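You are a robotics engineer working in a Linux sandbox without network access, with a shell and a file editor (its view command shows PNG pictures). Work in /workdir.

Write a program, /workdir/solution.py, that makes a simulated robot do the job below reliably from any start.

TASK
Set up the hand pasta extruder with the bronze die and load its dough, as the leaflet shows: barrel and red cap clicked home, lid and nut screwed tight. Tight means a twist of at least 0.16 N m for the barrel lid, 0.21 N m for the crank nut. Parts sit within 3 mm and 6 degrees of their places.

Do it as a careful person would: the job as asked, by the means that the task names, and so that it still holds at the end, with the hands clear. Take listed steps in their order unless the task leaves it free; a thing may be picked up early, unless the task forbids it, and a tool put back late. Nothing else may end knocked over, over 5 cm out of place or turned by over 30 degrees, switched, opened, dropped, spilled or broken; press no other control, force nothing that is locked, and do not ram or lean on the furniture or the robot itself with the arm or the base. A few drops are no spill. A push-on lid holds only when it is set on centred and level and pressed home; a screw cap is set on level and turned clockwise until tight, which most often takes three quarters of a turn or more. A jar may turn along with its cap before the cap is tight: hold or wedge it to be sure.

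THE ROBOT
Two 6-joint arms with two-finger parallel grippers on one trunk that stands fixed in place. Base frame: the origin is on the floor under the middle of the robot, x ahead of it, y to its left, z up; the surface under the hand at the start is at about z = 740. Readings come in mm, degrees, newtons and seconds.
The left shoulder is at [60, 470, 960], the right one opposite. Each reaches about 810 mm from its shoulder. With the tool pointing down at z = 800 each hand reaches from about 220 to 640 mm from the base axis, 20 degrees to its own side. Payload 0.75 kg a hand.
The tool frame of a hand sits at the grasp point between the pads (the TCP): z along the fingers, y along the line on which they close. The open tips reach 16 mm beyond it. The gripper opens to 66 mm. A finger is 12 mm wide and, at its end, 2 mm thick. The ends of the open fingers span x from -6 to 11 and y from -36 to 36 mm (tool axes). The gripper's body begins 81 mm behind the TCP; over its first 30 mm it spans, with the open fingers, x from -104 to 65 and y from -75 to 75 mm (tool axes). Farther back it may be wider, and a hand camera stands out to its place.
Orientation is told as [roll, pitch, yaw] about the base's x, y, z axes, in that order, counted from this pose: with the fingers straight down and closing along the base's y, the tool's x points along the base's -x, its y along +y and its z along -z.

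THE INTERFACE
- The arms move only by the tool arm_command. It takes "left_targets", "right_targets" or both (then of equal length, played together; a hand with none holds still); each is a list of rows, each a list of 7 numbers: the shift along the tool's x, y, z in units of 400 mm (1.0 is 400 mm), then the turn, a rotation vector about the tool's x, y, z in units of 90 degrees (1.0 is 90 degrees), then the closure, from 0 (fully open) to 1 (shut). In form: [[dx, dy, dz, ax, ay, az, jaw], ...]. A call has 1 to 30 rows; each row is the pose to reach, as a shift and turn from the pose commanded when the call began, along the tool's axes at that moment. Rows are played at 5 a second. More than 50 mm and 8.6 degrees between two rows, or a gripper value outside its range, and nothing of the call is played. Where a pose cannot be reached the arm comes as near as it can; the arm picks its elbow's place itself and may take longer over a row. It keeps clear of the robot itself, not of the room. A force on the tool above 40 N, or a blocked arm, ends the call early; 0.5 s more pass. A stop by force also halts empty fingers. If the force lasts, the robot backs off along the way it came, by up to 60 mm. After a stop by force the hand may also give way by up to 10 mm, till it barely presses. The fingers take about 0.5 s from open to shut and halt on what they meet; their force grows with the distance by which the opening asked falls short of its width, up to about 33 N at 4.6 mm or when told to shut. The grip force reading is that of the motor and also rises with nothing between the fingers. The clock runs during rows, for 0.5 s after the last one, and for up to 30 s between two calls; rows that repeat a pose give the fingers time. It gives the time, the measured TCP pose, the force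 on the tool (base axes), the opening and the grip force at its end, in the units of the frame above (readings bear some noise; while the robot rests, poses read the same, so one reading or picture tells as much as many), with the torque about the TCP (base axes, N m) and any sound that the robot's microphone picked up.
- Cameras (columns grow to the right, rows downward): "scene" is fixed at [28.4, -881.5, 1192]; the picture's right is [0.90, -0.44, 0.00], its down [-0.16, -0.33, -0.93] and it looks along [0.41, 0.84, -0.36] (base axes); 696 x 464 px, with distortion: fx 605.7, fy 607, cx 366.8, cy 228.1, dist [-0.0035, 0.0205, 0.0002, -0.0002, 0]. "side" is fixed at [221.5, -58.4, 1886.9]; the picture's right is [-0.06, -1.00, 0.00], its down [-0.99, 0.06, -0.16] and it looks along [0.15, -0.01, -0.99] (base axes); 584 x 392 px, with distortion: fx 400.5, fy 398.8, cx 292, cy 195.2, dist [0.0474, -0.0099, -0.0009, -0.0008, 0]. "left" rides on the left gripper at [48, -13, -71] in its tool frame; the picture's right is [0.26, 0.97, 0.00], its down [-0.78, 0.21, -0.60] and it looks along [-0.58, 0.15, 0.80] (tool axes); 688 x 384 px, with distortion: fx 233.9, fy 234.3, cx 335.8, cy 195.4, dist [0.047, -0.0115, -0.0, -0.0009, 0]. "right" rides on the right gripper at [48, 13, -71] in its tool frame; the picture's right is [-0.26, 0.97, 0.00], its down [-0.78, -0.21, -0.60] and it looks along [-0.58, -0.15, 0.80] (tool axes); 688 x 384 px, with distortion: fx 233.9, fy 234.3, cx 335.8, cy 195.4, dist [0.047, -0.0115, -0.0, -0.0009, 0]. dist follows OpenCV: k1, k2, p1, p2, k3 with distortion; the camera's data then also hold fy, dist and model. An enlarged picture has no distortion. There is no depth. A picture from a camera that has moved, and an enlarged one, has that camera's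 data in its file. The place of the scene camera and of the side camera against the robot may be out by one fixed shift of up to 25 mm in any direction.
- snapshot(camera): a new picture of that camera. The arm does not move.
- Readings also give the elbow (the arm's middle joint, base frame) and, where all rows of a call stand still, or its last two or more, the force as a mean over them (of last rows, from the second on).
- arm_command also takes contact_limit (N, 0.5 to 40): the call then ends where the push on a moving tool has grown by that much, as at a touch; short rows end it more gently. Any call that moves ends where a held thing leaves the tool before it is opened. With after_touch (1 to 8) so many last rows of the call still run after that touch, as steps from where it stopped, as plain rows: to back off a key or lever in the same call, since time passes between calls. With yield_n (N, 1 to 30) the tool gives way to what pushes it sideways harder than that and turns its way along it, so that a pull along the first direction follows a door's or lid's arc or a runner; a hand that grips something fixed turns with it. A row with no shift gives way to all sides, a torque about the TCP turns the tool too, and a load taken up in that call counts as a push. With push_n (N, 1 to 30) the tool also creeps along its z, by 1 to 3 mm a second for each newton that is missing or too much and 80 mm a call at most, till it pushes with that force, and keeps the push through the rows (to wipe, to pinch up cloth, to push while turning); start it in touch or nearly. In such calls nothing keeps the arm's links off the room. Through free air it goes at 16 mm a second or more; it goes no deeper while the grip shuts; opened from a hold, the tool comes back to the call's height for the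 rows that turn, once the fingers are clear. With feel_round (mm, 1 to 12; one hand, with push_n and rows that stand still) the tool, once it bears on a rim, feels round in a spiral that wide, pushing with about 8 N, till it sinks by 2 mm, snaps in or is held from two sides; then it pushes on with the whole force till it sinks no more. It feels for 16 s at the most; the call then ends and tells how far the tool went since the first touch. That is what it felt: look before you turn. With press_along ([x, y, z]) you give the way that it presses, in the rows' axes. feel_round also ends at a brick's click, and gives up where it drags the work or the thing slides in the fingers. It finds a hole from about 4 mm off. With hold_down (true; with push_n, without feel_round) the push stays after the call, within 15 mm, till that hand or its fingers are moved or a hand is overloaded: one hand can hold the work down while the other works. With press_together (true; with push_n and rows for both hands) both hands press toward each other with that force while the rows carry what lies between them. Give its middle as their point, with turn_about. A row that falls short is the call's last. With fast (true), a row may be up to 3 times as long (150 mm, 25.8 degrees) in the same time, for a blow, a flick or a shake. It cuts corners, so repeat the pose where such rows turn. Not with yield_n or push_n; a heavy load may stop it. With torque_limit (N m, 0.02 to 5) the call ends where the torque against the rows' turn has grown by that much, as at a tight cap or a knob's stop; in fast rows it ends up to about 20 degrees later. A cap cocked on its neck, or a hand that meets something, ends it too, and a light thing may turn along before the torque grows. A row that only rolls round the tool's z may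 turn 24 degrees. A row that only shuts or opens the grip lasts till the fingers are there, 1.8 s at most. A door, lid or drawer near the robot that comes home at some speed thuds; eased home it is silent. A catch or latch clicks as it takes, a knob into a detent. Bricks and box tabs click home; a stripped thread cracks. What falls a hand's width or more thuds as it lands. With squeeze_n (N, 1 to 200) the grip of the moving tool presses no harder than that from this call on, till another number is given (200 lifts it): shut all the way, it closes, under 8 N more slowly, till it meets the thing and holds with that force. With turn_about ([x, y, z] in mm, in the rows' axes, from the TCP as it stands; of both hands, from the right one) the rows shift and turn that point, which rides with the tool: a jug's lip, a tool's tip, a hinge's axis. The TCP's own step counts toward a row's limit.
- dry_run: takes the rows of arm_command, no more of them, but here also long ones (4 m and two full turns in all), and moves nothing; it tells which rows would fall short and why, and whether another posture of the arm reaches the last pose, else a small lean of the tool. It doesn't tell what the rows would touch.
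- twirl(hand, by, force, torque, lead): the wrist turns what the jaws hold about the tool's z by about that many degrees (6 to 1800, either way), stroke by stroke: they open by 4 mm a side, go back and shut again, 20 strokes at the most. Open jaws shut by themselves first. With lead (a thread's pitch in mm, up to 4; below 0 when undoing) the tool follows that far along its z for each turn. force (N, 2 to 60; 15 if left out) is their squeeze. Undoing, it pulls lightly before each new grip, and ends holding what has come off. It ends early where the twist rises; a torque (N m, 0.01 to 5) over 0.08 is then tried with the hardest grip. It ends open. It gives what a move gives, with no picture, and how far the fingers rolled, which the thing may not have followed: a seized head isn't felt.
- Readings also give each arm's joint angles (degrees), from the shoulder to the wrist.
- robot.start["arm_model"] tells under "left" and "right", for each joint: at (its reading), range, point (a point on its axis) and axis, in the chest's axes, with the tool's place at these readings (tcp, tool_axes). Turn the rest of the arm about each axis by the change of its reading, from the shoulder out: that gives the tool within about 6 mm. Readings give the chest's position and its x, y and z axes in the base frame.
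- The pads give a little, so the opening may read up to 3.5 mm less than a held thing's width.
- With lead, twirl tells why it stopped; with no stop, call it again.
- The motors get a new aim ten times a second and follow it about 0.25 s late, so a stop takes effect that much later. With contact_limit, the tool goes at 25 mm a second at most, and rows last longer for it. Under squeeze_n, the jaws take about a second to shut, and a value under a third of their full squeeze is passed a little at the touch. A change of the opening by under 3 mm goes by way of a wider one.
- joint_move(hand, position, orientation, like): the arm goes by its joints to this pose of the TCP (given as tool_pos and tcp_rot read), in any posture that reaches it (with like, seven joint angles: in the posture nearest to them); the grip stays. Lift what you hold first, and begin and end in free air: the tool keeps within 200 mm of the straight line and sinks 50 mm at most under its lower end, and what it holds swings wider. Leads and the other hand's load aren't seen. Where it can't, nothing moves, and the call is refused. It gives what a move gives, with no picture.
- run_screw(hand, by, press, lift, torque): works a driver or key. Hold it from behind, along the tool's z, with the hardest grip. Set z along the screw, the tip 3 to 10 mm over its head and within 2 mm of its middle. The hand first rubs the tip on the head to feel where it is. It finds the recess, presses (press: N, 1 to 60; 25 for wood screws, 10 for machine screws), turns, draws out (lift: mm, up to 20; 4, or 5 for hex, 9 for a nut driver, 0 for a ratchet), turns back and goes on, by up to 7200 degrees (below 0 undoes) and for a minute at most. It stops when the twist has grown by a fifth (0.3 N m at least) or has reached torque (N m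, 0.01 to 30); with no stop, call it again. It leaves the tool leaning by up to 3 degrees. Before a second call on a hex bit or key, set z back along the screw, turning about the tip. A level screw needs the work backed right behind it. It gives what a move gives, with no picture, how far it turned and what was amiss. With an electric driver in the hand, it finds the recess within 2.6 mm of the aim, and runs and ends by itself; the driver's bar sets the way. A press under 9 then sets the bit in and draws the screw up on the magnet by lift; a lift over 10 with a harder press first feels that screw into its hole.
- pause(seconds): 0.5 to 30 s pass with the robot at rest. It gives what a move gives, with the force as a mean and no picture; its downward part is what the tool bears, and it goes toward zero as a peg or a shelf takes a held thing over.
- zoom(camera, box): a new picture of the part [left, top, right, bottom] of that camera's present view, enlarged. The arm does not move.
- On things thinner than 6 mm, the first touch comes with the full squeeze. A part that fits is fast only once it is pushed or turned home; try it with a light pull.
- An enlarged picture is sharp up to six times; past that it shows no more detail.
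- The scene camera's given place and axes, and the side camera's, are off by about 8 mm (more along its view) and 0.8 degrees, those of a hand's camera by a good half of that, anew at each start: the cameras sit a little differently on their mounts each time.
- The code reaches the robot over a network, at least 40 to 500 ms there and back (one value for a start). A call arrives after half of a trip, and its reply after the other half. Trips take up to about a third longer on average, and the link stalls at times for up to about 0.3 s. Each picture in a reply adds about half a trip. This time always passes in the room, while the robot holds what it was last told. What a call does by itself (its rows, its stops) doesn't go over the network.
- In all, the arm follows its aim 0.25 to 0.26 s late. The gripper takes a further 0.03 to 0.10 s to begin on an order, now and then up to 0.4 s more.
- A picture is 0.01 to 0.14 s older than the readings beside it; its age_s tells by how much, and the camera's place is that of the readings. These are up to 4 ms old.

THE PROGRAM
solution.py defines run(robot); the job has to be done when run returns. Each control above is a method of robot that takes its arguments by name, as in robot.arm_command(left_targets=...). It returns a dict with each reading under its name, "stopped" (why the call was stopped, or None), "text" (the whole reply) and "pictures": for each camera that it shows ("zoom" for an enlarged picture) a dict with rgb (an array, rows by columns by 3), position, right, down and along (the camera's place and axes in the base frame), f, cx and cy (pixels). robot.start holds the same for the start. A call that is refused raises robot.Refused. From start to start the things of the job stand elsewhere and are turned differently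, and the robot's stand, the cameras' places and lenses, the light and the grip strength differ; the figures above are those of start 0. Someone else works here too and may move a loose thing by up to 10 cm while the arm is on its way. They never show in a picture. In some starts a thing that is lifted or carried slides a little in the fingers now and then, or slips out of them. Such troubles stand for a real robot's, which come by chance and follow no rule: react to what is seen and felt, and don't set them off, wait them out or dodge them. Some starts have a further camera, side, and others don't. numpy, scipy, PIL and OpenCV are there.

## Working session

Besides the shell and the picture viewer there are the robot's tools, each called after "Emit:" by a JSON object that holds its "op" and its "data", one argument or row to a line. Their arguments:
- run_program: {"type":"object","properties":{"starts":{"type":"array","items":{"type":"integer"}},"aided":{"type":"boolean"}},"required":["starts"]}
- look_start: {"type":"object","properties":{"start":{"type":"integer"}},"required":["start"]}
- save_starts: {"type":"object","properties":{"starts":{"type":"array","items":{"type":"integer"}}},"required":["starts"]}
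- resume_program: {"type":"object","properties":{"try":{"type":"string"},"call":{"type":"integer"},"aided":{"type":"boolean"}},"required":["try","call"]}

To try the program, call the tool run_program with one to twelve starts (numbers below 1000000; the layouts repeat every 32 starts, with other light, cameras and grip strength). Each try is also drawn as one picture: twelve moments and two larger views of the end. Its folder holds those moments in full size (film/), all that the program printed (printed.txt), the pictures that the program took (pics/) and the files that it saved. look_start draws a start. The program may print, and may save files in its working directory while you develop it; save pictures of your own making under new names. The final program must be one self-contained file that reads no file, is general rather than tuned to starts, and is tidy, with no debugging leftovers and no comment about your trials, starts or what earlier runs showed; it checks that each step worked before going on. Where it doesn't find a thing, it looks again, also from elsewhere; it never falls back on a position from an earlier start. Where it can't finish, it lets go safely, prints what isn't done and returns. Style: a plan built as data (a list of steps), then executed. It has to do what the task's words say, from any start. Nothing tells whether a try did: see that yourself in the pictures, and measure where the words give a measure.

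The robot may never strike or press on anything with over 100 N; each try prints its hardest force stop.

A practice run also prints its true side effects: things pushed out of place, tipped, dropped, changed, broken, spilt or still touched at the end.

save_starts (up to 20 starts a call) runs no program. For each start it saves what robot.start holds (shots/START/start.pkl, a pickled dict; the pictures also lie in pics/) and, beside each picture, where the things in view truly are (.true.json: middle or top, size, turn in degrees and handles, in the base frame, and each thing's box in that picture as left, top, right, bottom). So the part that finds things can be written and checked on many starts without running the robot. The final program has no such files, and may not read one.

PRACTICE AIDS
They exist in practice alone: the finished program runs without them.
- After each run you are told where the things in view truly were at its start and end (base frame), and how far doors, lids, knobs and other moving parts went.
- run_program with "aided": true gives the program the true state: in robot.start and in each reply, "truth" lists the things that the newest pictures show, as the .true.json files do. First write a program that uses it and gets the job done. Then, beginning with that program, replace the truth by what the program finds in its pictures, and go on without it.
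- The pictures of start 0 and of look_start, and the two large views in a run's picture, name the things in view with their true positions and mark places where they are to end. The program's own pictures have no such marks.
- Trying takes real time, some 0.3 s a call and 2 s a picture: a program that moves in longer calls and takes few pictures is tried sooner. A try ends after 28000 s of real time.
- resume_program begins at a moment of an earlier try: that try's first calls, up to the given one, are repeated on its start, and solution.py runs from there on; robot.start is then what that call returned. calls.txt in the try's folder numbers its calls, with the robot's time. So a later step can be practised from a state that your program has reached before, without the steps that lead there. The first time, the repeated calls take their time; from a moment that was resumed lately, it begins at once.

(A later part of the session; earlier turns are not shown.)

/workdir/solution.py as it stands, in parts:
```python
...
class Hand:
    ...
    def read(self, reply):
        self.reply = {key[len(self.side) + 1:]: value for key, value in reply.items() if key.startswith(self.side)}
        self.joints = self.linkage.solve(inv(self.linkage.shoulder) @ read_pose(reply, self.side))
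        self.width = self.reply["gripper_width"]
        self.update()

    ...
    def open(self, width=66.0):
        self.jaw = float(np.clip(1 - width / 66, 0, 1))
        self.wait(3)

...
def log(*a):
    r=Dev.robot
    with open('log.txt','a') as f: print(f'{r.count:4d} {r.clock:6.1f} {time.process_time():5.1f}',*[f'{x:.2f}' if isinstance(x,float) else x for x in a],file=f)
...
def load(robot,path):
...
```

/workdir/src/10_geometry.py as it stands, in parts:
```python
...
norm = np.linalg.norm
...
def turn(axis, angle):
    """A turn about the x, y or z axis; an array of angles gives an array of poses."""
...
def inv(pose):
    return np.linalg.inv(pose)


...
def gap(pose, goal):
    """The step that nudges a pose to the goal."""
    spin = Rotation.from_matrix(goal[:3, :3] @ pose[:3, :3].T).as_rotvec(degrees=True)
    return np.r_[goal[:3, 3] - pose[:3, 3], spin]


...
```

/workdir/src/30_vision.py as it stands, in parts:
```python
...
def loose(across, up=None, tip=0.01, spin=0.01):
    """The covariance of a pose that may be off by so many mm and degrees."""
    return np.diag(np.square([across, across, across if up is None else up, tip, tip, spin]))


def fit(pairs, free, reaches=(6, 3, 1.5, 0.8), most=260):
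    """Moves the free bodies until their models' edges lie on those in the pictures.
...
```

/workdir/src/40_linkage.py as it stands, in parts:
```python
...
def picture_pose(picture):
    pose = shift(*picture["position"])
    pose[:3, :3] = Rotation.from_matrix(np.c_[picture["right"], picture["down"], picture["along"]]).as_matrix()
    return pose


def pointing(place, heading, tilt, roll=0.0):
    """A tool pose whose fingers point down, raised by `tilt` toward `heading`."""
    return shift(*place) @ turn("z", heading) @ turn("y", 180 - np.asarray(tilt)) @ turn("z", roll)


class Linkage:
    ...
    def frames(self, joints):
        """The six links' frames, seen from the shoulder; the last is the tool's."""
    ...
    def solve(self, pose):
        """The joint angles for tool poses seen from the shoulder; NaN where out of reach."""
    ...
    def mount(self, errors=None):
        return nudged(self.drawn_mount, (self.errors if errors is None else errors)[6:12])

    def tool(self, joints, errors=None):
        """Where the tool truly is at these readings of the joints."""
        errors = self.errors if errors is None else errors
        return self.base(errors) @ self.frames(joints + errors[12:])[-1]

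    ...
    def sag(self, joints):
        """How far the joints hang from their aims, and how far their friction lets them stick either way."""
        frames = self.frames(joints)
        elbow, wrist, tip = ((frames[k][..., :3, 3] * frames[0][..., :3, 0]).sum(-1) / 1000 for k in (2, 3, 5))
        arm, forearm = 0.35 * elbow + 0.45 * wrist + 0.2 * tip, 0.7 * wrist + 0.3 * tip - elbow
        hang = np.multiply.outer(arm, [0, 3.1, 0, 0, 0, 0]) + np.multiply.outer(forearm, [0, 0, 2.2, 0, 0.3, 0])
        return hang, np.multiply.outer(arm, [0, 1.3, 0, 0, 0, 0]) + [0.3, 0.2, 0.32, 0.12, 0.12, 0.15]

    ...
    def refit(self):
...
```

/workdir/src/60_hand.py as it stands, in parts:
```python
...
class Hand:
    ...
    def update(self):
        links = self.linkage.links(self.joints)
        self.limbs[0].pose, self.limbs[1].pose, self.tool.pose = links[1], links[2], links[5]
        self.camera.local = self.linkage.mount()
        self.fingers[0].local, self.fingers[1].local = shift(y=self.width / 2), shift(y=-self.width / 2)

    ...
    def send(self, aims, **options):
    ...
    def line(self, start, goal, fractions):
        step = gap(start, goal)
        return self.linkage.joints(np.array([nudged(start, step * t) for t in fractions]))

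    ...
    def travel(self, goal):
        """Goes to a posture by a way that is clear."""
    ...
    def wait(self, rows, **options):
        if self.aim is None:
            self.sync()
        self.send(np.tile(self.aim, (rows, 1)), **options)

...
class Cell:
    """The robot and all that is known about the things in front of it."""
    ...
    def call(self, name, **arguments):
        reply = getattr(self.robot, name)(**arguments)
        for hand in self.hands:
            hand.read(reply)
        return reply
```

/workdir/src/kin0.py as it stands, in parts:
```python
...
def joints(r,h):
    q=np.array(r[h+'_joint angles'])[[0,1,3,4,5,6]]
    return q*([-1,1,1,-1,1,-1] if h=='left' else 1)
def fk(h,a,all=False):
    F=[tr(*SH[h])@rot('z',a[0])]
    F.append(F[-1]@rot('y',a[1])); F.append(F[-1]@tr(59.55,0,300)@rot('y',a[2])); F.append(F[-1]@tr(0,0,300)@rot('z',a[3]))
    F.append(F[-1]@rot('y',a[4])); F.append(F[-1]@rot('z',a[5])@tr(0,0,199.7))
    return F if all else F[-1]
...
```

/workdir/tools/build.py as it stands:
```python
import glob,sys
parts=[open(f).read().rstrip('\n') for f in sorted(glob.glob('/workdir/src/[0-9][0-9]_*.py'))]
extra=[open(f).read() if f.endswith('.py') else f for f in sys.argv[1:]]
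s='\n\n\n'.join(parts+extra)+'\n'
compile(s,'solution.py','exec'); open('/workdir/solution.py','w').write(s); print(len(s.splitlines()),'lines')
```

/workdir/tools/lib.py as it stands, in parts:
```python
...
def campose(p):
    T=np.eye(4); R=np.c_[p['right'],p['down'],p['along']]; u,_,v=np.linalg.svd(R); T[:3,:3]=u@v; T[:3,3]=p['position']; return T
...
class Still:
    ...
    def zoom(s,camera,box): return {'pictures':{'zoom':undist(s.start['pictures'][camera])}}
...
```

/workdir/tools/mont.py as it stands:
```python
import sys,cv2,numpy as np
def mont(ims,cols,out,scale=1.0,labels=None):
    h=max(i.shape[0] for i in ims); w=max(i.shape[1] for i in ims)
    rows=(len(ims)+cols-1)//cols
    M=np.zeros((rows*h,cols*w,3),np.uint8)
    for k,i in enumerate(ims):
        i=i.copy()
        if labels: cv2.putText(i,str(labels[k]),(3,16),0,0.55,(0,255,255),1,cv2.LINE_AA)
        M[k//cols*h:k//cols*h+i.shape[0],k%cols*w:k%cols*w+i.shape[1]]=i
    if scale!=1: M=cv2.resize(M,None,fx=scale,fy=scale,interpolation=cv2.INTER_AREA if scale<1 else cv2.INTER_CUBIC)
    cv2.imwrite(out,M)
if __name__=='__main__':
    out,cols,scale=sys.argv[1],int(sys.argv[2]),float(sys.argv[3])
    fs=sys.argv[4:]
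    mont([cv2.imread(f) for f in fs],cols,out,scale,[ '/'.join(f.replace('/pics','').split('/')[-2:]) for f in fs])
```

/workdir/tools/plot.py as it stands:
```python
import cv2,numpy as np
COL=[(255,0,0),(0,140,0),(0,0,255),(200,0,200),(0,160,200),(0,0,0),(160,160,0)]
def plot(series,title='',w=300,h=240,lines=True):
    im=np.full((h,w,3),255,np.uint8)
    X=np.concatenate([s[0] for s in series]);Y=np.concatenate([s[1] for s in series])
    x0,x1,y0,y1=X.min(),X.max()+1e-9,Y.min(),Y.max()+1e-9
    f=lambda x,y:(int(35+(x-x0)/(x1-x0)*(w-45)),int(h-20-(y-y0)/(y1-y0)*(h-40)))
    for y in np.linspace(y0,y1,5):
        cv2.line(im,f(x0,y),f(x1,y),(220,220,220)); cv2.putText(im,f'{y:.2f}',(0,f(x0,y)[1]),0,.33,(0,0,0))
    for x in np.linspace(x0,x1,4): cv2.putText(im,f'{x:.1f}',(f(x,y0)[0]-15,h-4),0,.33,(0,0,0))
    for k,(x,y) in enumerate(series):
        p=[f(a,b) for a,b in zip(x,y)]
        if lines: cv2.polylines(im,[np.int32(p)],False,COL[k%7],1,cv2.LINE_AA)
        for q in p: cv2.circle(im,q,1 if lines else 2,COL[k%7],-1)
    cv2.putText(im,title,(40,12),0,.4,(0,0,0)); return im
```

```bash
cd /workdir; cut -c1-260 runs/010_start0/log.txt; grep -c "no stand" runs/010_start8/log.txt; grep " stand " runs/010_start8/log.txt
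```

```text
   1    0.8   0.5 TEXT joint_move 
   2    5.4   0.6 TEXT arm_command right joints allow a turn about the tool's z of: [180.0, -160.0]
   4    8.6   0.6 TEXT arm_command left joints allow a turn about the tool's z of: [220.0, -120.0]
  21   30.9   1.2 left [-65.8  25.9  67.2  10.4  78.3 -20.4] seen [424.3  -3.3] -0.99 guess [411.6 -46. ] 144.00 surprise None
  23   34.5   1.4 left [-34.8  35.7  48.2  -8.4  97.9  59.9] seen [422.5   5.1] -0.91 guess [424.3  -3.3] -0.99 surprise [2.44, -12.12, 0.46, 0.55, 0.04, -0.04]
  25   39.0   1.5 left [-64.6   2.8  96.   28.3  60.5  88.2] seen [426.4  -6.2] -0.80 guess [424.3  -3.3] -0.99 surprise [-0.26, 3.31, -0.66, 0.06, 0.22, -0.21]
  28   48.1   1.7 left [-14.3  34.7  54.9 -52.   91.9 -40.3] seen [422.4  -3.7] -1.07 guess [424.3  -3.3] -0.99 surprise [-0.14, -1.1, -0.39, 0.13, -0.33, 0.02]
  30   52.2   1.9 left [ -47.2   -3.6  108.2  -24.1   31.4 -118.5] seen [423.5  -2.5] -0.83 guess [424.3  -3.3] -0.99 surprise [-0.42, 0.6, 0.31, -0.12, -0.2, -0.19]
  32   57.1   2.2 left [-58.7  37.8  36.5  -9.4 106.  -53.9] seen [425.2  -3.9] -1.48 guess [424.3  -3.3] -0.99 surprise [-0.73, -0.07, 0.21, -0.12, -0.07, 0.42]
  34   60.5   2.4 left [-37.3  15.3  83.2 -18.4  66.5   7.6] seen [425.6  -3.4] -0.84 guess [424.3  -3.3] -0.99 surprise [-0.73, -0.1, -0.73, 0.06, 0.03, -0.14]
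  53   91.9   3.0 right [54.4 41.1 40.1 -3.4 91.2 25.1] seen [476.6  -9.2] -1.29 guess [500.  -4.] 180.00 surprise [-55.19, 2.26, -3.7, 0.51, -0.59, 0.37]
  55   96.0   3.2 right [ 36.6  40.8  39.4   6.8  95.8 -66. ] seen [426.1   7.5] -1.02 guess [424.3  -3.3] -0.99 surprise [-5.27, -12.1, -1.38, 0.28, -0.66, -0.04]
  57  101.2   3.4 right [  57.3   -1.4   99.1  -24.6   50.1 -126.9] seen [423.1  -4. ] -0.71 guess [424.3  -3.3] -0.99 surprise [1.71, 2.1, 0.78, -0.1, 0.16, -0.32]
  59  104.3   3.5 right [ 78.5  23.8  54.6 -36.2  95.2 -91.6] seen [423.7  -3.2] -0.94 guess [424.3  -3.3] -0.99 surprise [1.93, -0.48, 0.81, 0.08, 0.19, -0.05]
  61  110.0   3.7 right [ 34.4  -2.2  96.6   9.1  64.  -25.6] seen [424.5  -3.1] -0.96 guess [424.3  -3.3] -0.99 surprise [-0.63, 0.13, -0.45, -0.08, -0.07, 0.0]
  63  115.4   4.0 right [43.4  5.2 97.9 39.  48.8 75.7] seen [423.3  -3.5] -1.16 guess [424.3  -3.3] -0.99 surprise [1.43, -0.31, 0.06, 0.04, 0.04, 0.12]
  65  119.4   4.2 right [ 69.8  16.2  84.9 -27.3  58.2  96. ] seen [423.6  -3.9] -1.05 guess [424.3  -3.3] -0.99 surprise [-0.1, 0.16, -0.47, 0.08, -0.19, 0.03]
  65  119.4   4.2 stand [472.6   4.8 740. ] 0.25 TRUE[481.0, 6.0, 785.0] yaw -90.0 tilt 0 z [740.0, 831.0]
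  65  119.4   4.2 [-0.5 -3.6 -0.8  0.8 -0.4 -2.5 -3.3 -0.4  6.8 -0.3 -0.2 -0.  -0.   0.3  0.1  8.7 -0.4 -4.5] [[0.0, 0.04], [0.01, 0.01], [-0.08, -0.02], [0.22, 0.24], [-0.16, -0.07], [0.13, 0.17]]
  65  119.4   4.2 [-0.1  3.1 -2.4  0.1  0.6  0.4  4.   5.2  2.1  0.1  0.1 -0.   0.  -0.3 -0.2 -0.5 -0.7 -1.2] [[0.05, -0.05], [-0.04, 0.04], [-0.03, 0.19], [-0.1, 0.18], [0.02, -0.0], [0.01, 0.11]]
  66  125.5   4.2 CHECKPOINT bearings
  78  149.1   4.3 glide [ 1.7  0.  -0.7 -0.1 -0.3  0.1] settle 6 [ 2.9 -1.1  1.3 -0.2 -0.7 -0.1]
  79  151.1   4.3    down [ 0.8 -1.5  0.7 -0.3 -0.2  0.1]
  80  153.1   4.3    down [ 0.1  0.7  2.  -0.  -0.4  0.1]
  81  155.0   4.3    down [-0.3 -0.7 -1.  -0.   0.1 -0.2]
  89  168.0   4.4 glide [ 0.1 -0.3 -2.  -0.1  0.2 -0. ] settle 6 [-0.1  0.9  0.3  0.6  0.2  0.1]
  90  170.1   4.4    down [-0.3 -0.2 -0.6 -0.1  0.2  0.1]
  91  172.1   4.4    down [-0.4  0.7 -1.   0.3  0.2  0.1]
  92  174.0   4.4    down [ 0.2 -0.9  0.8 -0.2 -0.2 -0.3]
 100  187.0   4.4 glide [ 1.6  1.8  1.2  0.1 -0.2  0.3] settle 6 [-1.4  2.1 -3.3  0.7  0.8 -0.2]
 101  189.0   4.4    down [-1.1 -0.4 -0.2 -0.   0.2 -0.2]
 102  191.1   4.4    down [ 1.   0.2  0.9  0.  -0.3  0. ]
 103  193.1   4.4    down [ 0.4 -0.4 -0.1 -0.1 -0.   0. ]
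 111  206.0   4.5 glide [-0.8  0.  -1.6 -0.2  0.2 -0.1] settle 6 [-0.4 -0.1 -0.4  0.3  0.1 -0.1]
 112  208.1   4.5    down [-0.2  0.5 -1.9  0.   0.1  0. ]
 113  210.1   4.5    down [-0.3  0.4 -0.1  0.1 -0.1 -0. ]
 114  212.1   4.5    down [-0.6  1.1 -1.   0.2  0.2  0.2]
 122  224.9   4.5 glide [ 1.  -0.6  1.1 -0.4 -0.3 -0.1] settle 6 [-0.8  1.1 -2.   0.1  0.3  0.4]
 123  226.9   4.5    down [-0.2 -0.5  0.9 -0.2  0.   0.1]
 124  228.9   4.5    down [-0.   0.1 -1.   0.1  0.2 -0. ]
 125  230.9   4.5    down [-0.3  0.1 -0.5  0.1  0.1  0.1]
 125  230.9   4.5 END
0
  65  123.0   4.0 stand [562.4 -48.3 740. ] 0.30 TRUE[581.0, -44.0, 785.0] yaw -90.0 tilt 0 z [740.0, 831.0]
```

```bash
cd /workdir; sed -n '/^def run/,$p' runs/007_start4/solution.py | head -24; cat > /tmp/a.py <<'E'
exec(open('/workdir/tools/lib.py').read())
R={}
for d in sorted(glob.glob('runs/007_*/log.pkl')):
    S=[x for x in pickle.load(open(d,'rb')) if x[0]=='right']
    for a,b in zip(S,S[1:]): R.setdefault(b[1],[]).append((b[3]-b[2])-(a[3]-a[2]))
np.set_printoptions(precision=3)
for k,v in R.items(): print(k,len(v),np.sqrt(np.mean(np.square(v),0)),np.median(np.abs(v),0))
E
python3 /tmp/a.py
```

```text
def run(robot):
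    L=JArm(robot,'left'); R=JArm(robot,'right')
    L.sync(tool([170,720,1080],66,0)); R.sync(tool([130,-200,1080],75,0))
    P={}; truth={}
    for cam in ('scene','side'):
        r=robot.snapshot(camera=cam); P[cam,'all']=r['pictures'][cam]
        for t in r['truth']: truth[t['name'],tuple(t['centre'])]=t
    truth=list(truth.values())
    for cam in ('scene','side'):
        c=P[cam,'all']; H,W=c['rgb'].shape[:2]
        P[cam,'full']=robot.zoom(camera=cam,box=[0,0,W,H])['pictures']['zoom']
        for t in truth:
            P[cam,t['name']]=zoomon(robot,cam,c,t['centre'],max(t['size'])*0.5+40)
    pickle.dump((truth,P),open('parts.pkl','wb'))
    R.sync(tool([400,-300,1000],20,30))
    e=np.eye(6)[0]
    for k in range(6): R.play([R.c],tag='zero')
    R.play([R.c+e],tag='x')
    for st in (.05,.2,.8):
        for k in range(8): R.play([R.c+e*st],tag=f'one{st}')
        for k in range(8): R.play([R.c+e*st*x for x in (.25,.5,.75,1,1,1)],tag=f'ramp{st}')
    pickle.dump(LOG,open('log.pkl','wb'))
sync 4 [0.408 0.94  0.26  0.336 0.291 0.914] [0.357 0.891 0.245 0.342 0.226 0.872]
zero 24 [0.032 0.02  0.048 0.071 0.064 0.08 ] [0.01  0.013 0.037 0.008 0.041 0.017]
x 4 [0.498 0.131 0.019 0.111 0.096 0.216] [0.474 0.116 0.018 0.08  0.087 0.151]
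one0.05 32 [0.066 0.027 0.038 0.145 0.085 0.167] [0.04  0.011 0.026 0.043 0.02  0.052]
ramp0.05 32 [0.079 0.028 0.038 0.178 0.047 0.164] [0.041 0.016 0.02  0.029 0.018 0.042]
one0.2 32 [0.147 0.042 0.058 0.268 0.093 0.226] [0.094 0.023 0.052 0.21  0.062 0.158]
ramp0.2 32 [0.121 0.039 0.051 0.342 0.2   0.276] [0.097 0.032 0.036 0.227 0.08  0.13 ]
one0.8 32 [0.215 0.036 0.062 0.334 0.159 0.267] [0.158 0.026 0.042 0.214 0.085 0.162]
ramp0.8 32 [0.153 0.028 0.038 0.306 0.18  0.307] [0.113 0.014 0.034 0.218 0.111 0.238]
```

```bash
cd /workdir; cat tools/plot.py | head -8; cat > /tmp/a.py <<'E'
exec(open('/workdir/tools/lib.py').read())
im=np.full((900,1500,3),255,np.uint8)
for d,col in zip(sorted(glob.glob('runs/007_*/log.pkl')),[(255,0,0),(0,160,0),(0,0,255),(0,0,0)]):
    S=[x for x in pickle.load(open(d,'rb')) if x[0]=='right'][1:]
    E=np.array([x[3]-x[2] for x in S]); E[:,1:3]-=E[:,1:3].mean(0)
    for j in range(6):
        y0=150+300*(j%3); x0=750*(j//3); cv2.line(im,(x0,y0),(x0+740,y0),(200,200,200))
        for k in(7,15,23,31,39,47): cv2.line(im,(x0+k*13,0),(x0+k*13,900),(220,220,220))
        cv2.polylines(im,[np.int32(np.c_[x0+np.arange(len(E))*13,y0-E[:,j]*220])],0,col,1,cv2.LINE_AA)
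cv2.imwrite('view/a.png',im)
E
python3 /tmp/a.py
```

```text
import cv2,numpy as np
COL=[(255,0,0),(0,140,0),(0,0,255),(200,0,200),(0,160,200),(0,0,0),(160,160,0)]
def plot(series,title='',w=300,h=240,lines=True):
    im=np.full((h,w,3),255,np.uint8)
    X=np.concatenate([s[0] for s in series]);Y=np.concatenate([s[1] for s in series])
    x0,x1,y0,y1=X.min(),X.max()+1e-9,Y.min(),Y.max()+1e-9
    f=lambda x,y:(int(35+(x-x0)/(x1-x0)*(w-45)),int(h-20-(y-y0)/(y1-y0)*(h-40)))
    for y in np.linspace(y0,y1,5):
```

View /workdir/view/a.png

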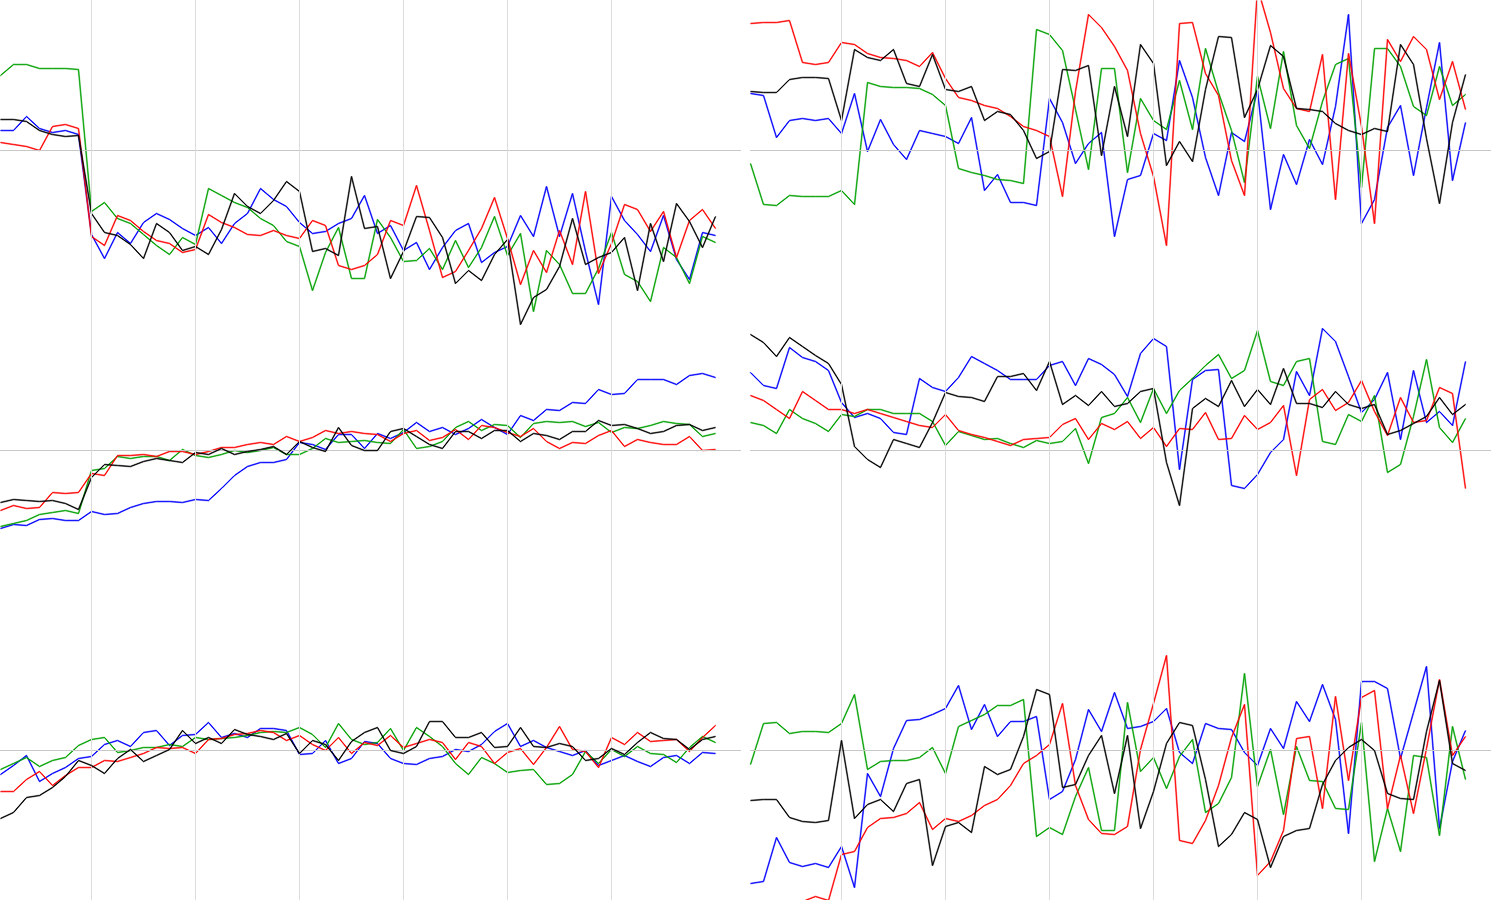

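```bash
cd /workdir; cat > /tmp/a.py <<'E'
exec(open('/workdir/tools/lib.py').read()); exec(open('/workdir/src/kin0.py').read())
np.set_printoptions(precision=3)
for d in sorted(glob.glob('runs/007_*/log.pkl'))[:2]:
    S=[x for x in pickle.load(open(d,'rb')) if x[0]=='right'][25:]
    A=np.array([joints(x[4],'right') for x in S]); Q=np.array([x[3] for x in S]); C=np.array([x[2] for x in S])
    print('pose-joint',(Q-A).mean(0),(Q-A).std(0),'joint-cmd',(A-C).std(0))
    G=np.array([gap(fk('right',a),read(x[4],'right')) for a,x in zip(A,S)]); print(G.mean(0),G.std(0))
    G=np.array([gap(fk('right',a),read(x[4],'right')) for a,x in zip(C,S)]); print(' vs cmd',np.diff(G,axis=0).std(0)/1.41)
for d in sorted(glob.glob('runs/008_*'))[:2]:
    D=[x for x in pickle.load(open(d+'/cal.pkl','rb'))[1] if x[0]=='right']
    X=[inv(read(x[2],'right'))@campose(x[3]) for x in D]; G=np.array([gap(X[0],x) for x in X]); print('pic vs read',G.std(0))
    X=[inv(fk('right',joints(x[2],'right')))@campose(x[3]) for x in D]; G=np.array([gap(X[0],x) for x in X]); print('pic vs joints',G.std(0))
E
python3 /tmp/a.py
```

```text
pose-joint [-0.003 -0.005  0.021 -0.013 -0.067  0.052] [0.042 0.039 0.04  0.067 0.051 0.098] joint-cmd [0.1   0.111 0.049 0.187 0.189 0.154]
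[ 0.106  0.027  0.004  0.042 -0.035 -0.037] [0.228 0.262 0.284 0.049 0.062 0.056]
 vs cmd [0.482 0.321 0.269 0.174 0.145 0.125]
pose-joint [ 0.01  -0.001  0.031 -0.004 -0.059  0.045] [0.043 0.039 0.046 0.063 0.061 0.091] joint-cmd [0.107 0.033 0.065 0.164 0.16  0.154]
[-0.006  0.082 -0.098  0.035 -0.016 -0.022] [0.16  0.239 0.258 0.04  0.049 0.051]
 vs cmd [0.373 0.448 0.178 0.111 0.109 0.094]
pic vs read [0.434 0.191 0.186 0.031 0.036 0.026]
pic vs joints [0.403 0.23  0.282 0.043 0.043 0.043]
pic vs read [0.358 0.181 0.242 0.044 0.028 0.024]
pic vs joints [0.347 0.269 0.237 0.051 0.048 0.031]
```

```bash
cd /workdir; cat > dev/e2.py <<'E'
def experiment(robot):
    cell=load(robot,'/workdir/runs/010_start0/ck/66.pkl'); h=cell.hands[0]; rng=np.random.default_rng(1); D=[]
    p=pointing((470,30,1000),-45,35); q0=h.linkage.joints(p); h.travel(q0)
    for k in range(150):
        q=h.joints; hang,stick=h.linkage.sag(q); n=(1,3,8)[k%3]
        u=stick*rng.uniform(0,[2,1.3,1.6,4,4,4])*np.where(rng.normal(0,.2,6)>q-q0,1,-1)
        if k>=90: u[3:]=0
        h.send(np.array([q-hang+u]*n+[q-hang+np.sign(u)*np.maximum(abs(u)-stick,0)])); D.append((n,u,h.joints-q,stick))
    pickle.dump(D,open('pulse.pkl','wb'))
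E
python3 tools/build.py dev/base.py dev/e2.py
```

```text
1338 lines
```

Emit:
{"op": "resume_program", "data": {
  "try": "010_start0",
  "call": 66,
  "aided": true
}}

```text
start 0: the program ran to its end; ended at 370 s after 151 calls; force stops 0; side effects: none; picture: runs/011_start0/film.png
truly, at the start (base frame, mm): small floured pan middle [315.0, 118.0, 750.0], turned -175.0 degrees; swing wire arm middle [401.0, 437.0, 751.0], turned 90.0 degrees; bronze rigatoni die middle [390.0, -184.0, 751.0], turned -165.0 degrees; hopper funnel middle [523.0, 204.0, 758.0], turned -82.0 degrees; feed auger middle [610.0, -134.0, 834.0], turned 101.0 degrees; extruder crank middle [293.0, -325.0, 751.0], turned -83.0 degrees; firm dough ball middle [590.0, 276.0, 754.0], turned -146.0 degrees; firm dough ball middle [431.0, 226.0, 754.0], turned -3.0 degrees; loop pusher middle [449.0, 318.0, 786.0], turned 86.0 degrees; post cap middle [273.0, -41.0, 748.0], turned -165.0 degrees; extruder barrel middle [562.0, -469.0, 815.0], turned 85.0 degrees; barrel lid middle [629.0, 41.0, 755.0], turned 176.0 degrees; crank nut middle [389.0, -353.0, 749.0], turned -50.0 degrees; steel spaghetti die middle [306.0, -115.0, 751.0], turned -90.0 degrees; extruder stand middle [481.0, 6.0, 785.0], turned -90.0 degrees; dough board middle [521.0, 315.0, 744.0], turned -90.0 degrees
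truly, at the end (base frame, mm): small floured pan middle [315.0, 118.0, 750.0], turned -175.0 degrees; swing wire arm middle [401.0, 437.0, 751.0], turned 90.0 degrees; bronze rigatoni die middle [390.0, -184.0, 751.0], turned -165.0 degrees; hopper funnel middle [523.0, 204.0, 758.0], turned -82.0 degrees; feed auger middle [610.0, -134.0, 834.0], turned 101.0 degrees; extruder crank middle [293.0, -325.0, 751.0], turned -83.0 degrees; firm dough ball middle [590.0, 276.0, 754.0], turned -146.0 degrees; firm dough ball middle [431.0, 226.0, 754.0], turned -3.0 degrees; loop pusher middle [449.0, 318.0, 786.0], turned 86.0 degrees; post cap middle [273.0, -41.0, 748.0], turned -165.0 degrees; extruder barrel middle [562.0, -469.0, 815.0], turned 85.0 degrees; barrel lid middle [629.0, 41.0, 755.0], turned 176.0 degrees; crank nut middle [389.0, -353.0, 749.0], turned -50.0 degrees; extruder stand middle [481.0, 6.0, 785.0], turned -90.0 degrees; steel spaghetti die middle [306.0, -115.0, 751.0], turned -90.0 degrees; leaflet middle [776.0, -16.0, 873.0], turned -91.0 degrees
```

```bash
cd /workdir; cat > /tmp/a.py <<'E'
exec(open('/workdir/tools/lib.py').read())
D=pickle.load(open(glob.glob('runs/011*/pulse.pkl')[0],'rb')); print(D[0][3])
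im=np.full((800,1500,3),255,np.uint8)
for j in range(6):
    x0=250+500*(j%3); y0=200+400*(j//3)
    for g in np.arange(-1,1.01,.2): cv2.line(im,(int(x0+g*230),y0-190),(int(x0+g*230),y0+190),(225,)*3); cv2.line(im,(x0-240,int(y0+g*175)),(x0+240,int(y0+g*175)),(225,)*3 if abs(g)>.01 else (0,0,0))
    for k,(n,u,dq,s) in enumerate(D): cv2.circle(im,(int(x0+u[j]*230),int(y0-dq[j]*350)),3,{1:(255,0,0),3:(0,160,0),8:(0,0,255)}[n],-1 if k<90 else 1)
cv2.imwrite('view/a.png',im)
E
python3 /tmp/a.py
```

```text
[0.3  0.72 0.32 0.12 0.12 0.15]
```

View /workdir/view/a.png

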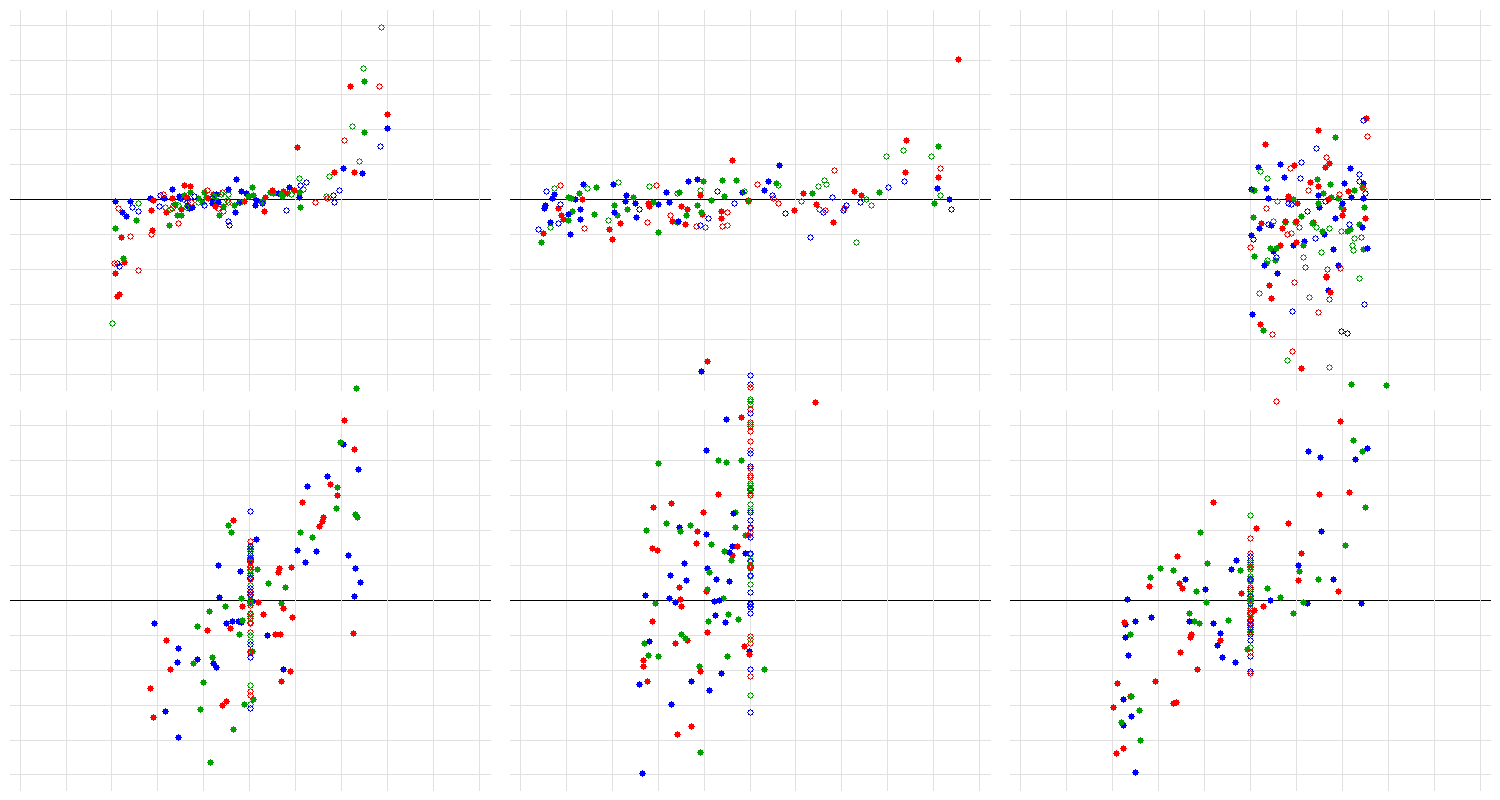

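```bash
cd /workdir; cat > /tmp/a.py <<'E'
exec(open('/workdir/tools/lib.py').read())
D=pickle.load(open(glob.glob('runs/011*/pulse.pkl')[0],'rb'))
h=Cell(Still(0)).hands[0]; print(h.linkage.joints(pointing((470,30,1000),-45,35)))
print(np.cumsum([d[2] for d in D],0)[9::20])
for d in D[:14]+D[100:108]: print(d[0],d[1],d[2])
E
python3 /tmp/a.py; cat runs/011*/log.txt | cut -c1-300
```

```text
[-47.5   27.    70.04   1.93  48.    -3.34]
[[  0.1    0.1   -0.3    0.79  -0.02   0.23]
 [ -0.13  -0.36  -0.95   0.79   1.01   0.27]
 [  0.1   -0.1   -2.72   0.35   3.74   0.4 ]
 [  0.09   0.13  -3.75   0.34   3.73   0.35]
 [  0.37  -0.12  -5.31   0.5    4.53   0.17]
 [ -0.03  -0.37  -7.52   0.63   8.75   0.23]
 [ -0.09  -0.43  -9.12   0.82  12.53   0.02]
 [  0.75  -0.35 -12.2    1.03  18.13  -0.31]]
1 [-0.31 -0.89  0.07  0.46 -0.15  0.25] [ 0.01 -0.02  0.03  0.01 -0.04  0.42]
3 [-0.2  -0.74  0.16  0.22 -0.06 -0.24] [ 0.02  0.02 -0.06  0.19  0.25 -0.06]
8 [-0.58  0.68  0.28  0.13 -0.08 -0.58] [-0.28  0.17 -0.07 -0.1   0.13 -0.44]
1 [ 0.02 -0.5   0.24  0.03 -0.31  0.51] [-0.02 -0.01 -0.12  0.17  0.21  0.43]
3 [ 0.09 -0.77  0.35  0.38 -0.09 -0.48] [ 0.02 -0.03  0.04  0.26 -0.04 -0.32]
8 [ 0.16 -0.01  0.33 -0.35 -0.4   0.17] [ 0.02 -0.   -0.22 -0.2   0.14  0.22]
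1 [-0.54 -0.4   0.3   0.01 -0.32 -0.55] [-0.05 -0.01 -0.02 -0.   -0.01 -0.28]
3 [ 0.5  -0.06  0.42 -0.08 -0.18  0.19] [ 0.19  0.06 -0.09  0.19 -0.06 -0.04]
8 [ 0.06 -0.6   0.19  0.35 -0.31 -0.26] [-0.03 -0.11  0.1   0.33 -0.38 -0.11]
1 [ 0.6  -0.23  0.13 -0.04 -0.12  0.46] [ 0.21  0.06  0.1  -0.06 -0.21  0.4 ]
3 [-0.35 -0.79  0.37 -0.18 -0.22 -0.22] [-0.07 -0.06  0.18 -0.03 -0.44 -0.07]
8 [-0.58 -0.73  0.41 -0.36  0.29 -0.55] [-0.21  0.   -0.03 -0.11  0.56 -0.42]
1 [-0.3  -0.74  0.15 -0.37 -0.25  0.09] [ 0.   -0.06  0.06 -0.32 -0.23 -0.  ]
3 [ 0.14 -0.79  0.2   0.47 -0.3   0.42] [ 0.01  0.01 -0.06  0.24  0.2   0.16]
3 [-0.29 -0.71  0.1   0.    0.    0.  ] [ 0.    0.03 -0.06  0.11 -0.27 -0.02]
8 [-0.12 -0.44  0.18  0.    0.    0.  ] [ 0.02 -0.06  0.09 -0.15 -0.22  0.13]
1 [-0.57 -0.14  0.28  0.    0.    0.  ] [-0.19  0.02 -0.11  0.25  0.18 -0.16]
3 [-0.31 -0.02  0.08  0.    0.    0.  ] [-0.02  0.02 -0.17 -0.04  0.26  0.06]
8 [-0.52  0.1   0.24  0.    0.    0.  ] [-0.11  0.   -0.19 -0.26  0.48  0.  ]
1 [-0.16  0.36  0.01  0.    0.    0.  ] [ 0.    0.01 -0.11  0.07  0.31  0.01]
3 [-0.1  -0.1   0.18  0.    0.    0.  ] [-0.   -0.07 -0.1   0.09  0.57 -0.04]
8 [-0.18  0.03  0.48  0.    0.    0.  ] [ 0.03  0.05 -0.11 -0.07  0.38  0.09]
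  67  130.9   0.6 TEXT arm_command left joints allow a turn about the tool's z of: [170.0, -170.0]
 217  370.4   1.2 END
```

```bash
cd /workdir; cat > /tmp/a.py <<'E'
exec(open('/workdir/tools/lib.py').read())
D=pickle.load(open(glob.glob('runs/011*/pulse.pkl')[0],'rb'))
h=Cell(Still(0)).hands[0]; L=h.linkage; q=L.joints(pointing((470,30,1000),-45,35)); G=[];X=[]
for k,(n,u,dq,s) in enumerate(D):
    g=gap(turn('z',-q[0])@L.frames(q)[-1],turn('z',-q[0])@L.frames(q+dq)[-1]); q=q+dq
    if k>=90 and abs(u[0])<.35: G.append(g); X.append(dq)
G=np.array(G); print(G.mean(0),G.std(0)); print(np.corrcoef(np.array(X).T))
U=np.array([d[1] for d in D]); Q=np.array([d[2] for d in D])
for j in(2,4): 
    A=np.c_[U[1:,[1,2,4]],Q[:-1,j],np.ones(149)]; p=np.linalg.lstsq(A,Q[1:,j],rcond=None)[0]; print(j,p,(Q[1:,j]-A@p).std())
E
python3 /tmp/a.py
```

```text
[-0.3  -0.    0.51 -0.    0.09  0.01] [0.51 0.3  0.85 0.08 0.18 0.06]
[[ 1.   -0.01  0.07 -0.59 -0.06  0.76]
 [-0.01  1.   -0.26  0.05  0.16  0.01]
 [ 0.07 -0.26  1.    0.18 -0.76 -0.07]
 [-0.59  0.05  0.18  1.   -0.1  -0.75]
 [-0.06  0.16 -0.76 -0.1   1.    0.07]
 [ 0.76  0.01 -0.07 -0.75  0.07  1.  ]]
2 [-0.07  0.16 -0.02  0.02 -0.14] 0.14196169937817674
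4 [0.14 0.03 0.58 0.08 0.2 ] 0.21750801754613994
```

```bash
cd /workdir; cat > /tmp/a.py <<'E'
exec(open('/workdir/tools/lib.py').read())
for s in(0,8):
  d=f'runs/010_start{s}'; st=pickle.load(open(glob.glob(d+'/ck/*.pkl')[0],'rb')); c=Cell(Still(s))
  P=[campose(json.load(open(f))) for f in sorted(glob.glob(d+'/pics/*zoom.json'))]
  for h,(a,l,_) in zip(c.hands,st['hands']):
    L=h.linkage; vars(L).update(l); G=[];new=[]
    for q,seen,w in L.sightings:
        T=L.shoulder@L.frames(q)[-1]@L.drawn_mount; p=min(P,key=lambda p:norm(gap(T,p))); G.append(gap(T,p)); new.append((L.solve(inv(L.shoulder)@p@inv(L.drawn_mount)),seen,w))
    rms=lambda x:np.sqrt(np.mean(np.square(x),0))
    print('pic-read',rms(G),'resid',rms([gap(L.tool(q)@L.mount(),x) for q,x,w in L.sightings]),end=' ')
    L.sightings=new; L.refit(); print('resid pic',rms([gap(L.tool(q)@L.mount(),x) for q,x,w in L.sightings]))
E
python3 /tmp/a.py
```

```text
pic-read [0.54 0.32 0.31 0.09 0.08 0.05] resid [0.42 0.43 0.64 0.06 0.08 0.16] resid pic [0.61 0.59 0.75 0.07 0.11 0.16]
pic-read [0.66 0.73 0.35 0.08 0.07 0.04] resid [0.57 0.24 0.26 0.03 0.09 0.06] resid pic [0.65 0.2  0.3  0.03 0.08 0.03]
pic-read [0.46 0.59 0.36 0.07 0.05 0.03] resid [0.36 0.67 0.51 0.11 0.05 0.08] resid pic [0.48 0.45 0.27 0.07 0.06 0.07]
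pic-read [0.94 0.55 0.43 0.08 0.05 0.06] resid [0.44 0.48 0.44 0.09 0.09 0.04] resid pic [0.29 0.36 0.31 0.07 0.06 0.03]
```

```bash
cd /workdir; cat > dev/e2.py <<'E'
def experiment(robot):
    cell=load(robot,'/workdir/runs/010_start0/ck/66.pkl'); h=cell.hands[0]; rng=np.random.default_rng(1); D=[]; st=cell['stand']
    q0=h.linkage.joints(pointing((400,90,1000),-45,12)); h.travel(q0); c=h.aim.copy(); stick=h.linkage.sag(q0)[1]
    def rec(tag):
        v=h.zoom(st.points,10); p=picture_pose(robot.last['pictures']['zoom']); fit([(v,st)],{v.camera:loose(10,10,2,2)},(4,2,1,.8),900)
        D.append((tag,h.aim.copy(),h.joints.copy(),dict(h.reply),p,v.camera.pose))
    for k in range(12):
        h.send(np.array([c+stick*[0,.5,0,0,0,0]]*2+[c])); rec('pulse')
        cell.call('pause',seconds=.5); rec('pause')
    for k in range(8): h.wait(1); rec('still')
    for k in range(12): h.send(np.array([c+stick*[0,.5,0,0,0,0]]*2+[c]*5)); rec('pulse+hold')
    for k in range(16): h.send(np.array([c+[0,0,0,0,.05*(k+1),0]])); rec('j4')
    pickle.dump((D,vars(h.linkage)),open('pulse.pkl','wb'))
E
python3 tools/build.py dev/base.py dev/e2.py
```

```text
1342 lines
```

Emit:
{"op": "resume_program", "data": {
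  "try": "010_start0",
  "call": 66
}}

```text
start 0: the program ran to its end; ended at 213 s after 121 calls; force stops 0; side effects: none; picture: runs/012_start0/film.png
truly, at the start (base frame, mm): small floured pan middle [315.0, 118.0, 750.0], turned -175.0 degrees; swing wire arm middle [401.0, 437.0, 751.0], turned 90.0 degrees; bronze rigatoni die middle [390.0, -184.0, 751.0], turned -165.0 degrees; hopper funnel middle [523.0, 204.0, 758.0], turned -82.0 degrees; feed auger middle [610.0, -134.0, 834.0], turned 101.0 degrees; extruder crank middle [293.0, -325.0, 751.0], turned -83.0 degrees; firm dough ball middle [590.0, 276.0, 754.0], turned -146.0 degrees; firm dough ball middle [431.0, 226.0, 754.0], turned -3.0 degrees; loop pusher middle [449.0, 318.0, 786.0], turned 86.0 degrees; post cap middle [273.0, -41.0, 748.0], turned -165.0 degrees; extruder barrel middle [562.0, -469.0, 815.0], turned 85.0 degrees; barrel lid middle [629.0, 41.0, 755.0], turned 176.0 degrees; crank nut middle [389.0, -353.0, 749.0], turned -50.0 degrees; steel spaghetti die middle [306.0, -115.0, 751.0], turned -90.0 degrees; extruder stand middle [481.0, 6.0, 785.0], turned -90.0 degrees; dough board middle [521.0, 315.0, 744.0], turned -90.0 degrees
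truly, at the end (base frame, mm): small floured pan middle [315.0, 118.0, 750.0], turned -175.0 degrees; swing wire arm middle [401.0, 437.0, 751.0], turned 90.0 degrees; bronze rigatoni die middle [390.0, -184.0, 751.0], turned -165.0 degrees; hopper funnel middle [523.0, 204.0, 758.0], turned -82.0 degrees; feed auger middle [610.0, -134.0, 834.0], turned 101.0 degrees; extruder crank middle [293.0, -325.0, 751.0], turned -83.0 degrees; firm dough ball middle [590.0, 276.0, 754.0], turned -146.0 degrees; firm dough ball middle [431.0, 226.0, 754.0], turned -3.0 degrees; loop pusher middle [449.0, 318.0, 786.0], turned 86.0 degrees; post cap middle [273.0, -41.0, 748.0], turned -165.0 degrees; extruder barrel middle [562.0, -469.0, 815.0], turned 85.0 degrees; barrel lid middle [629.0, 41.0, 755.0], turned 176.0 degrees; crank nut middle [389.0, -353.0, 749.0], turned -50.0 degrees; extruder stand middle [481.0, 6.0, 785.0], turned -90.0 degrees; steel spaghetti die middle [306.0, -115.0, 751.0], turned -90.0 degrees; dough board middle [521.0, 315.0, 744.0], turned -90.0 degrees
```

```bash
cd /workdir; cat > /tmp/a.py <<'E'
exec(open('/workdir/tools/lib.py').read())
D,l=pickle.load(open(glob.glob('runs/012*/pulse.pkl')[0],'rb')); L=Cell(Still(0)).hands[0].linkage; vars(L).update(l)
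c=D[0][1]; S=[np.array([d[1] for d in D]),np.array([d[2] for d in D]),np.array([np.array(d[3]['joint angles'])[[0,1,3,4,5,6]]*L.signs for d in D]),np.array([L.solve(inv(L.shoulder)@d[4]@inv(L.drawn_mount)) for d in D]),np.array([L.joints(d[5]@inv(L.mount())) for d in D])]
S[4]+=(S[1]-S[4]).mean(0); S[0]=S[0]+(S[1]-S[0]).mean(0); print(c,(S[1][:44]-c).mean(0))
im=np.full((900,1500,3),255,np.uint8)
for E,col in zip(S,[(180,180,180),(255,0,0),(0,180,0),(0,0,255),(0,0,0)]):
    E=E-S[0][0]
    for j in range(6):
        y0=150+300*(j%3); x0=750*(j//3)
        for k in(24,32,44): cv2.line(im,(x0+k*12,0),(x0+k*12,900),(220,220,220))
        cv2.polylines(im,[np.int32(np.c_[x0+np.arange(len(E))*12,y0-E[:,j]*300])],0,col,1,cv2.LINE_AA)
cv2.imwrite('view/a.png',im)
E
python3 /tmp/a.py
```

```text
[-45.2   20.08  71.38  -9.18  74.65   1.67] [-0.03  1.03  0.52 -0.03  0.14 -0.09]
```

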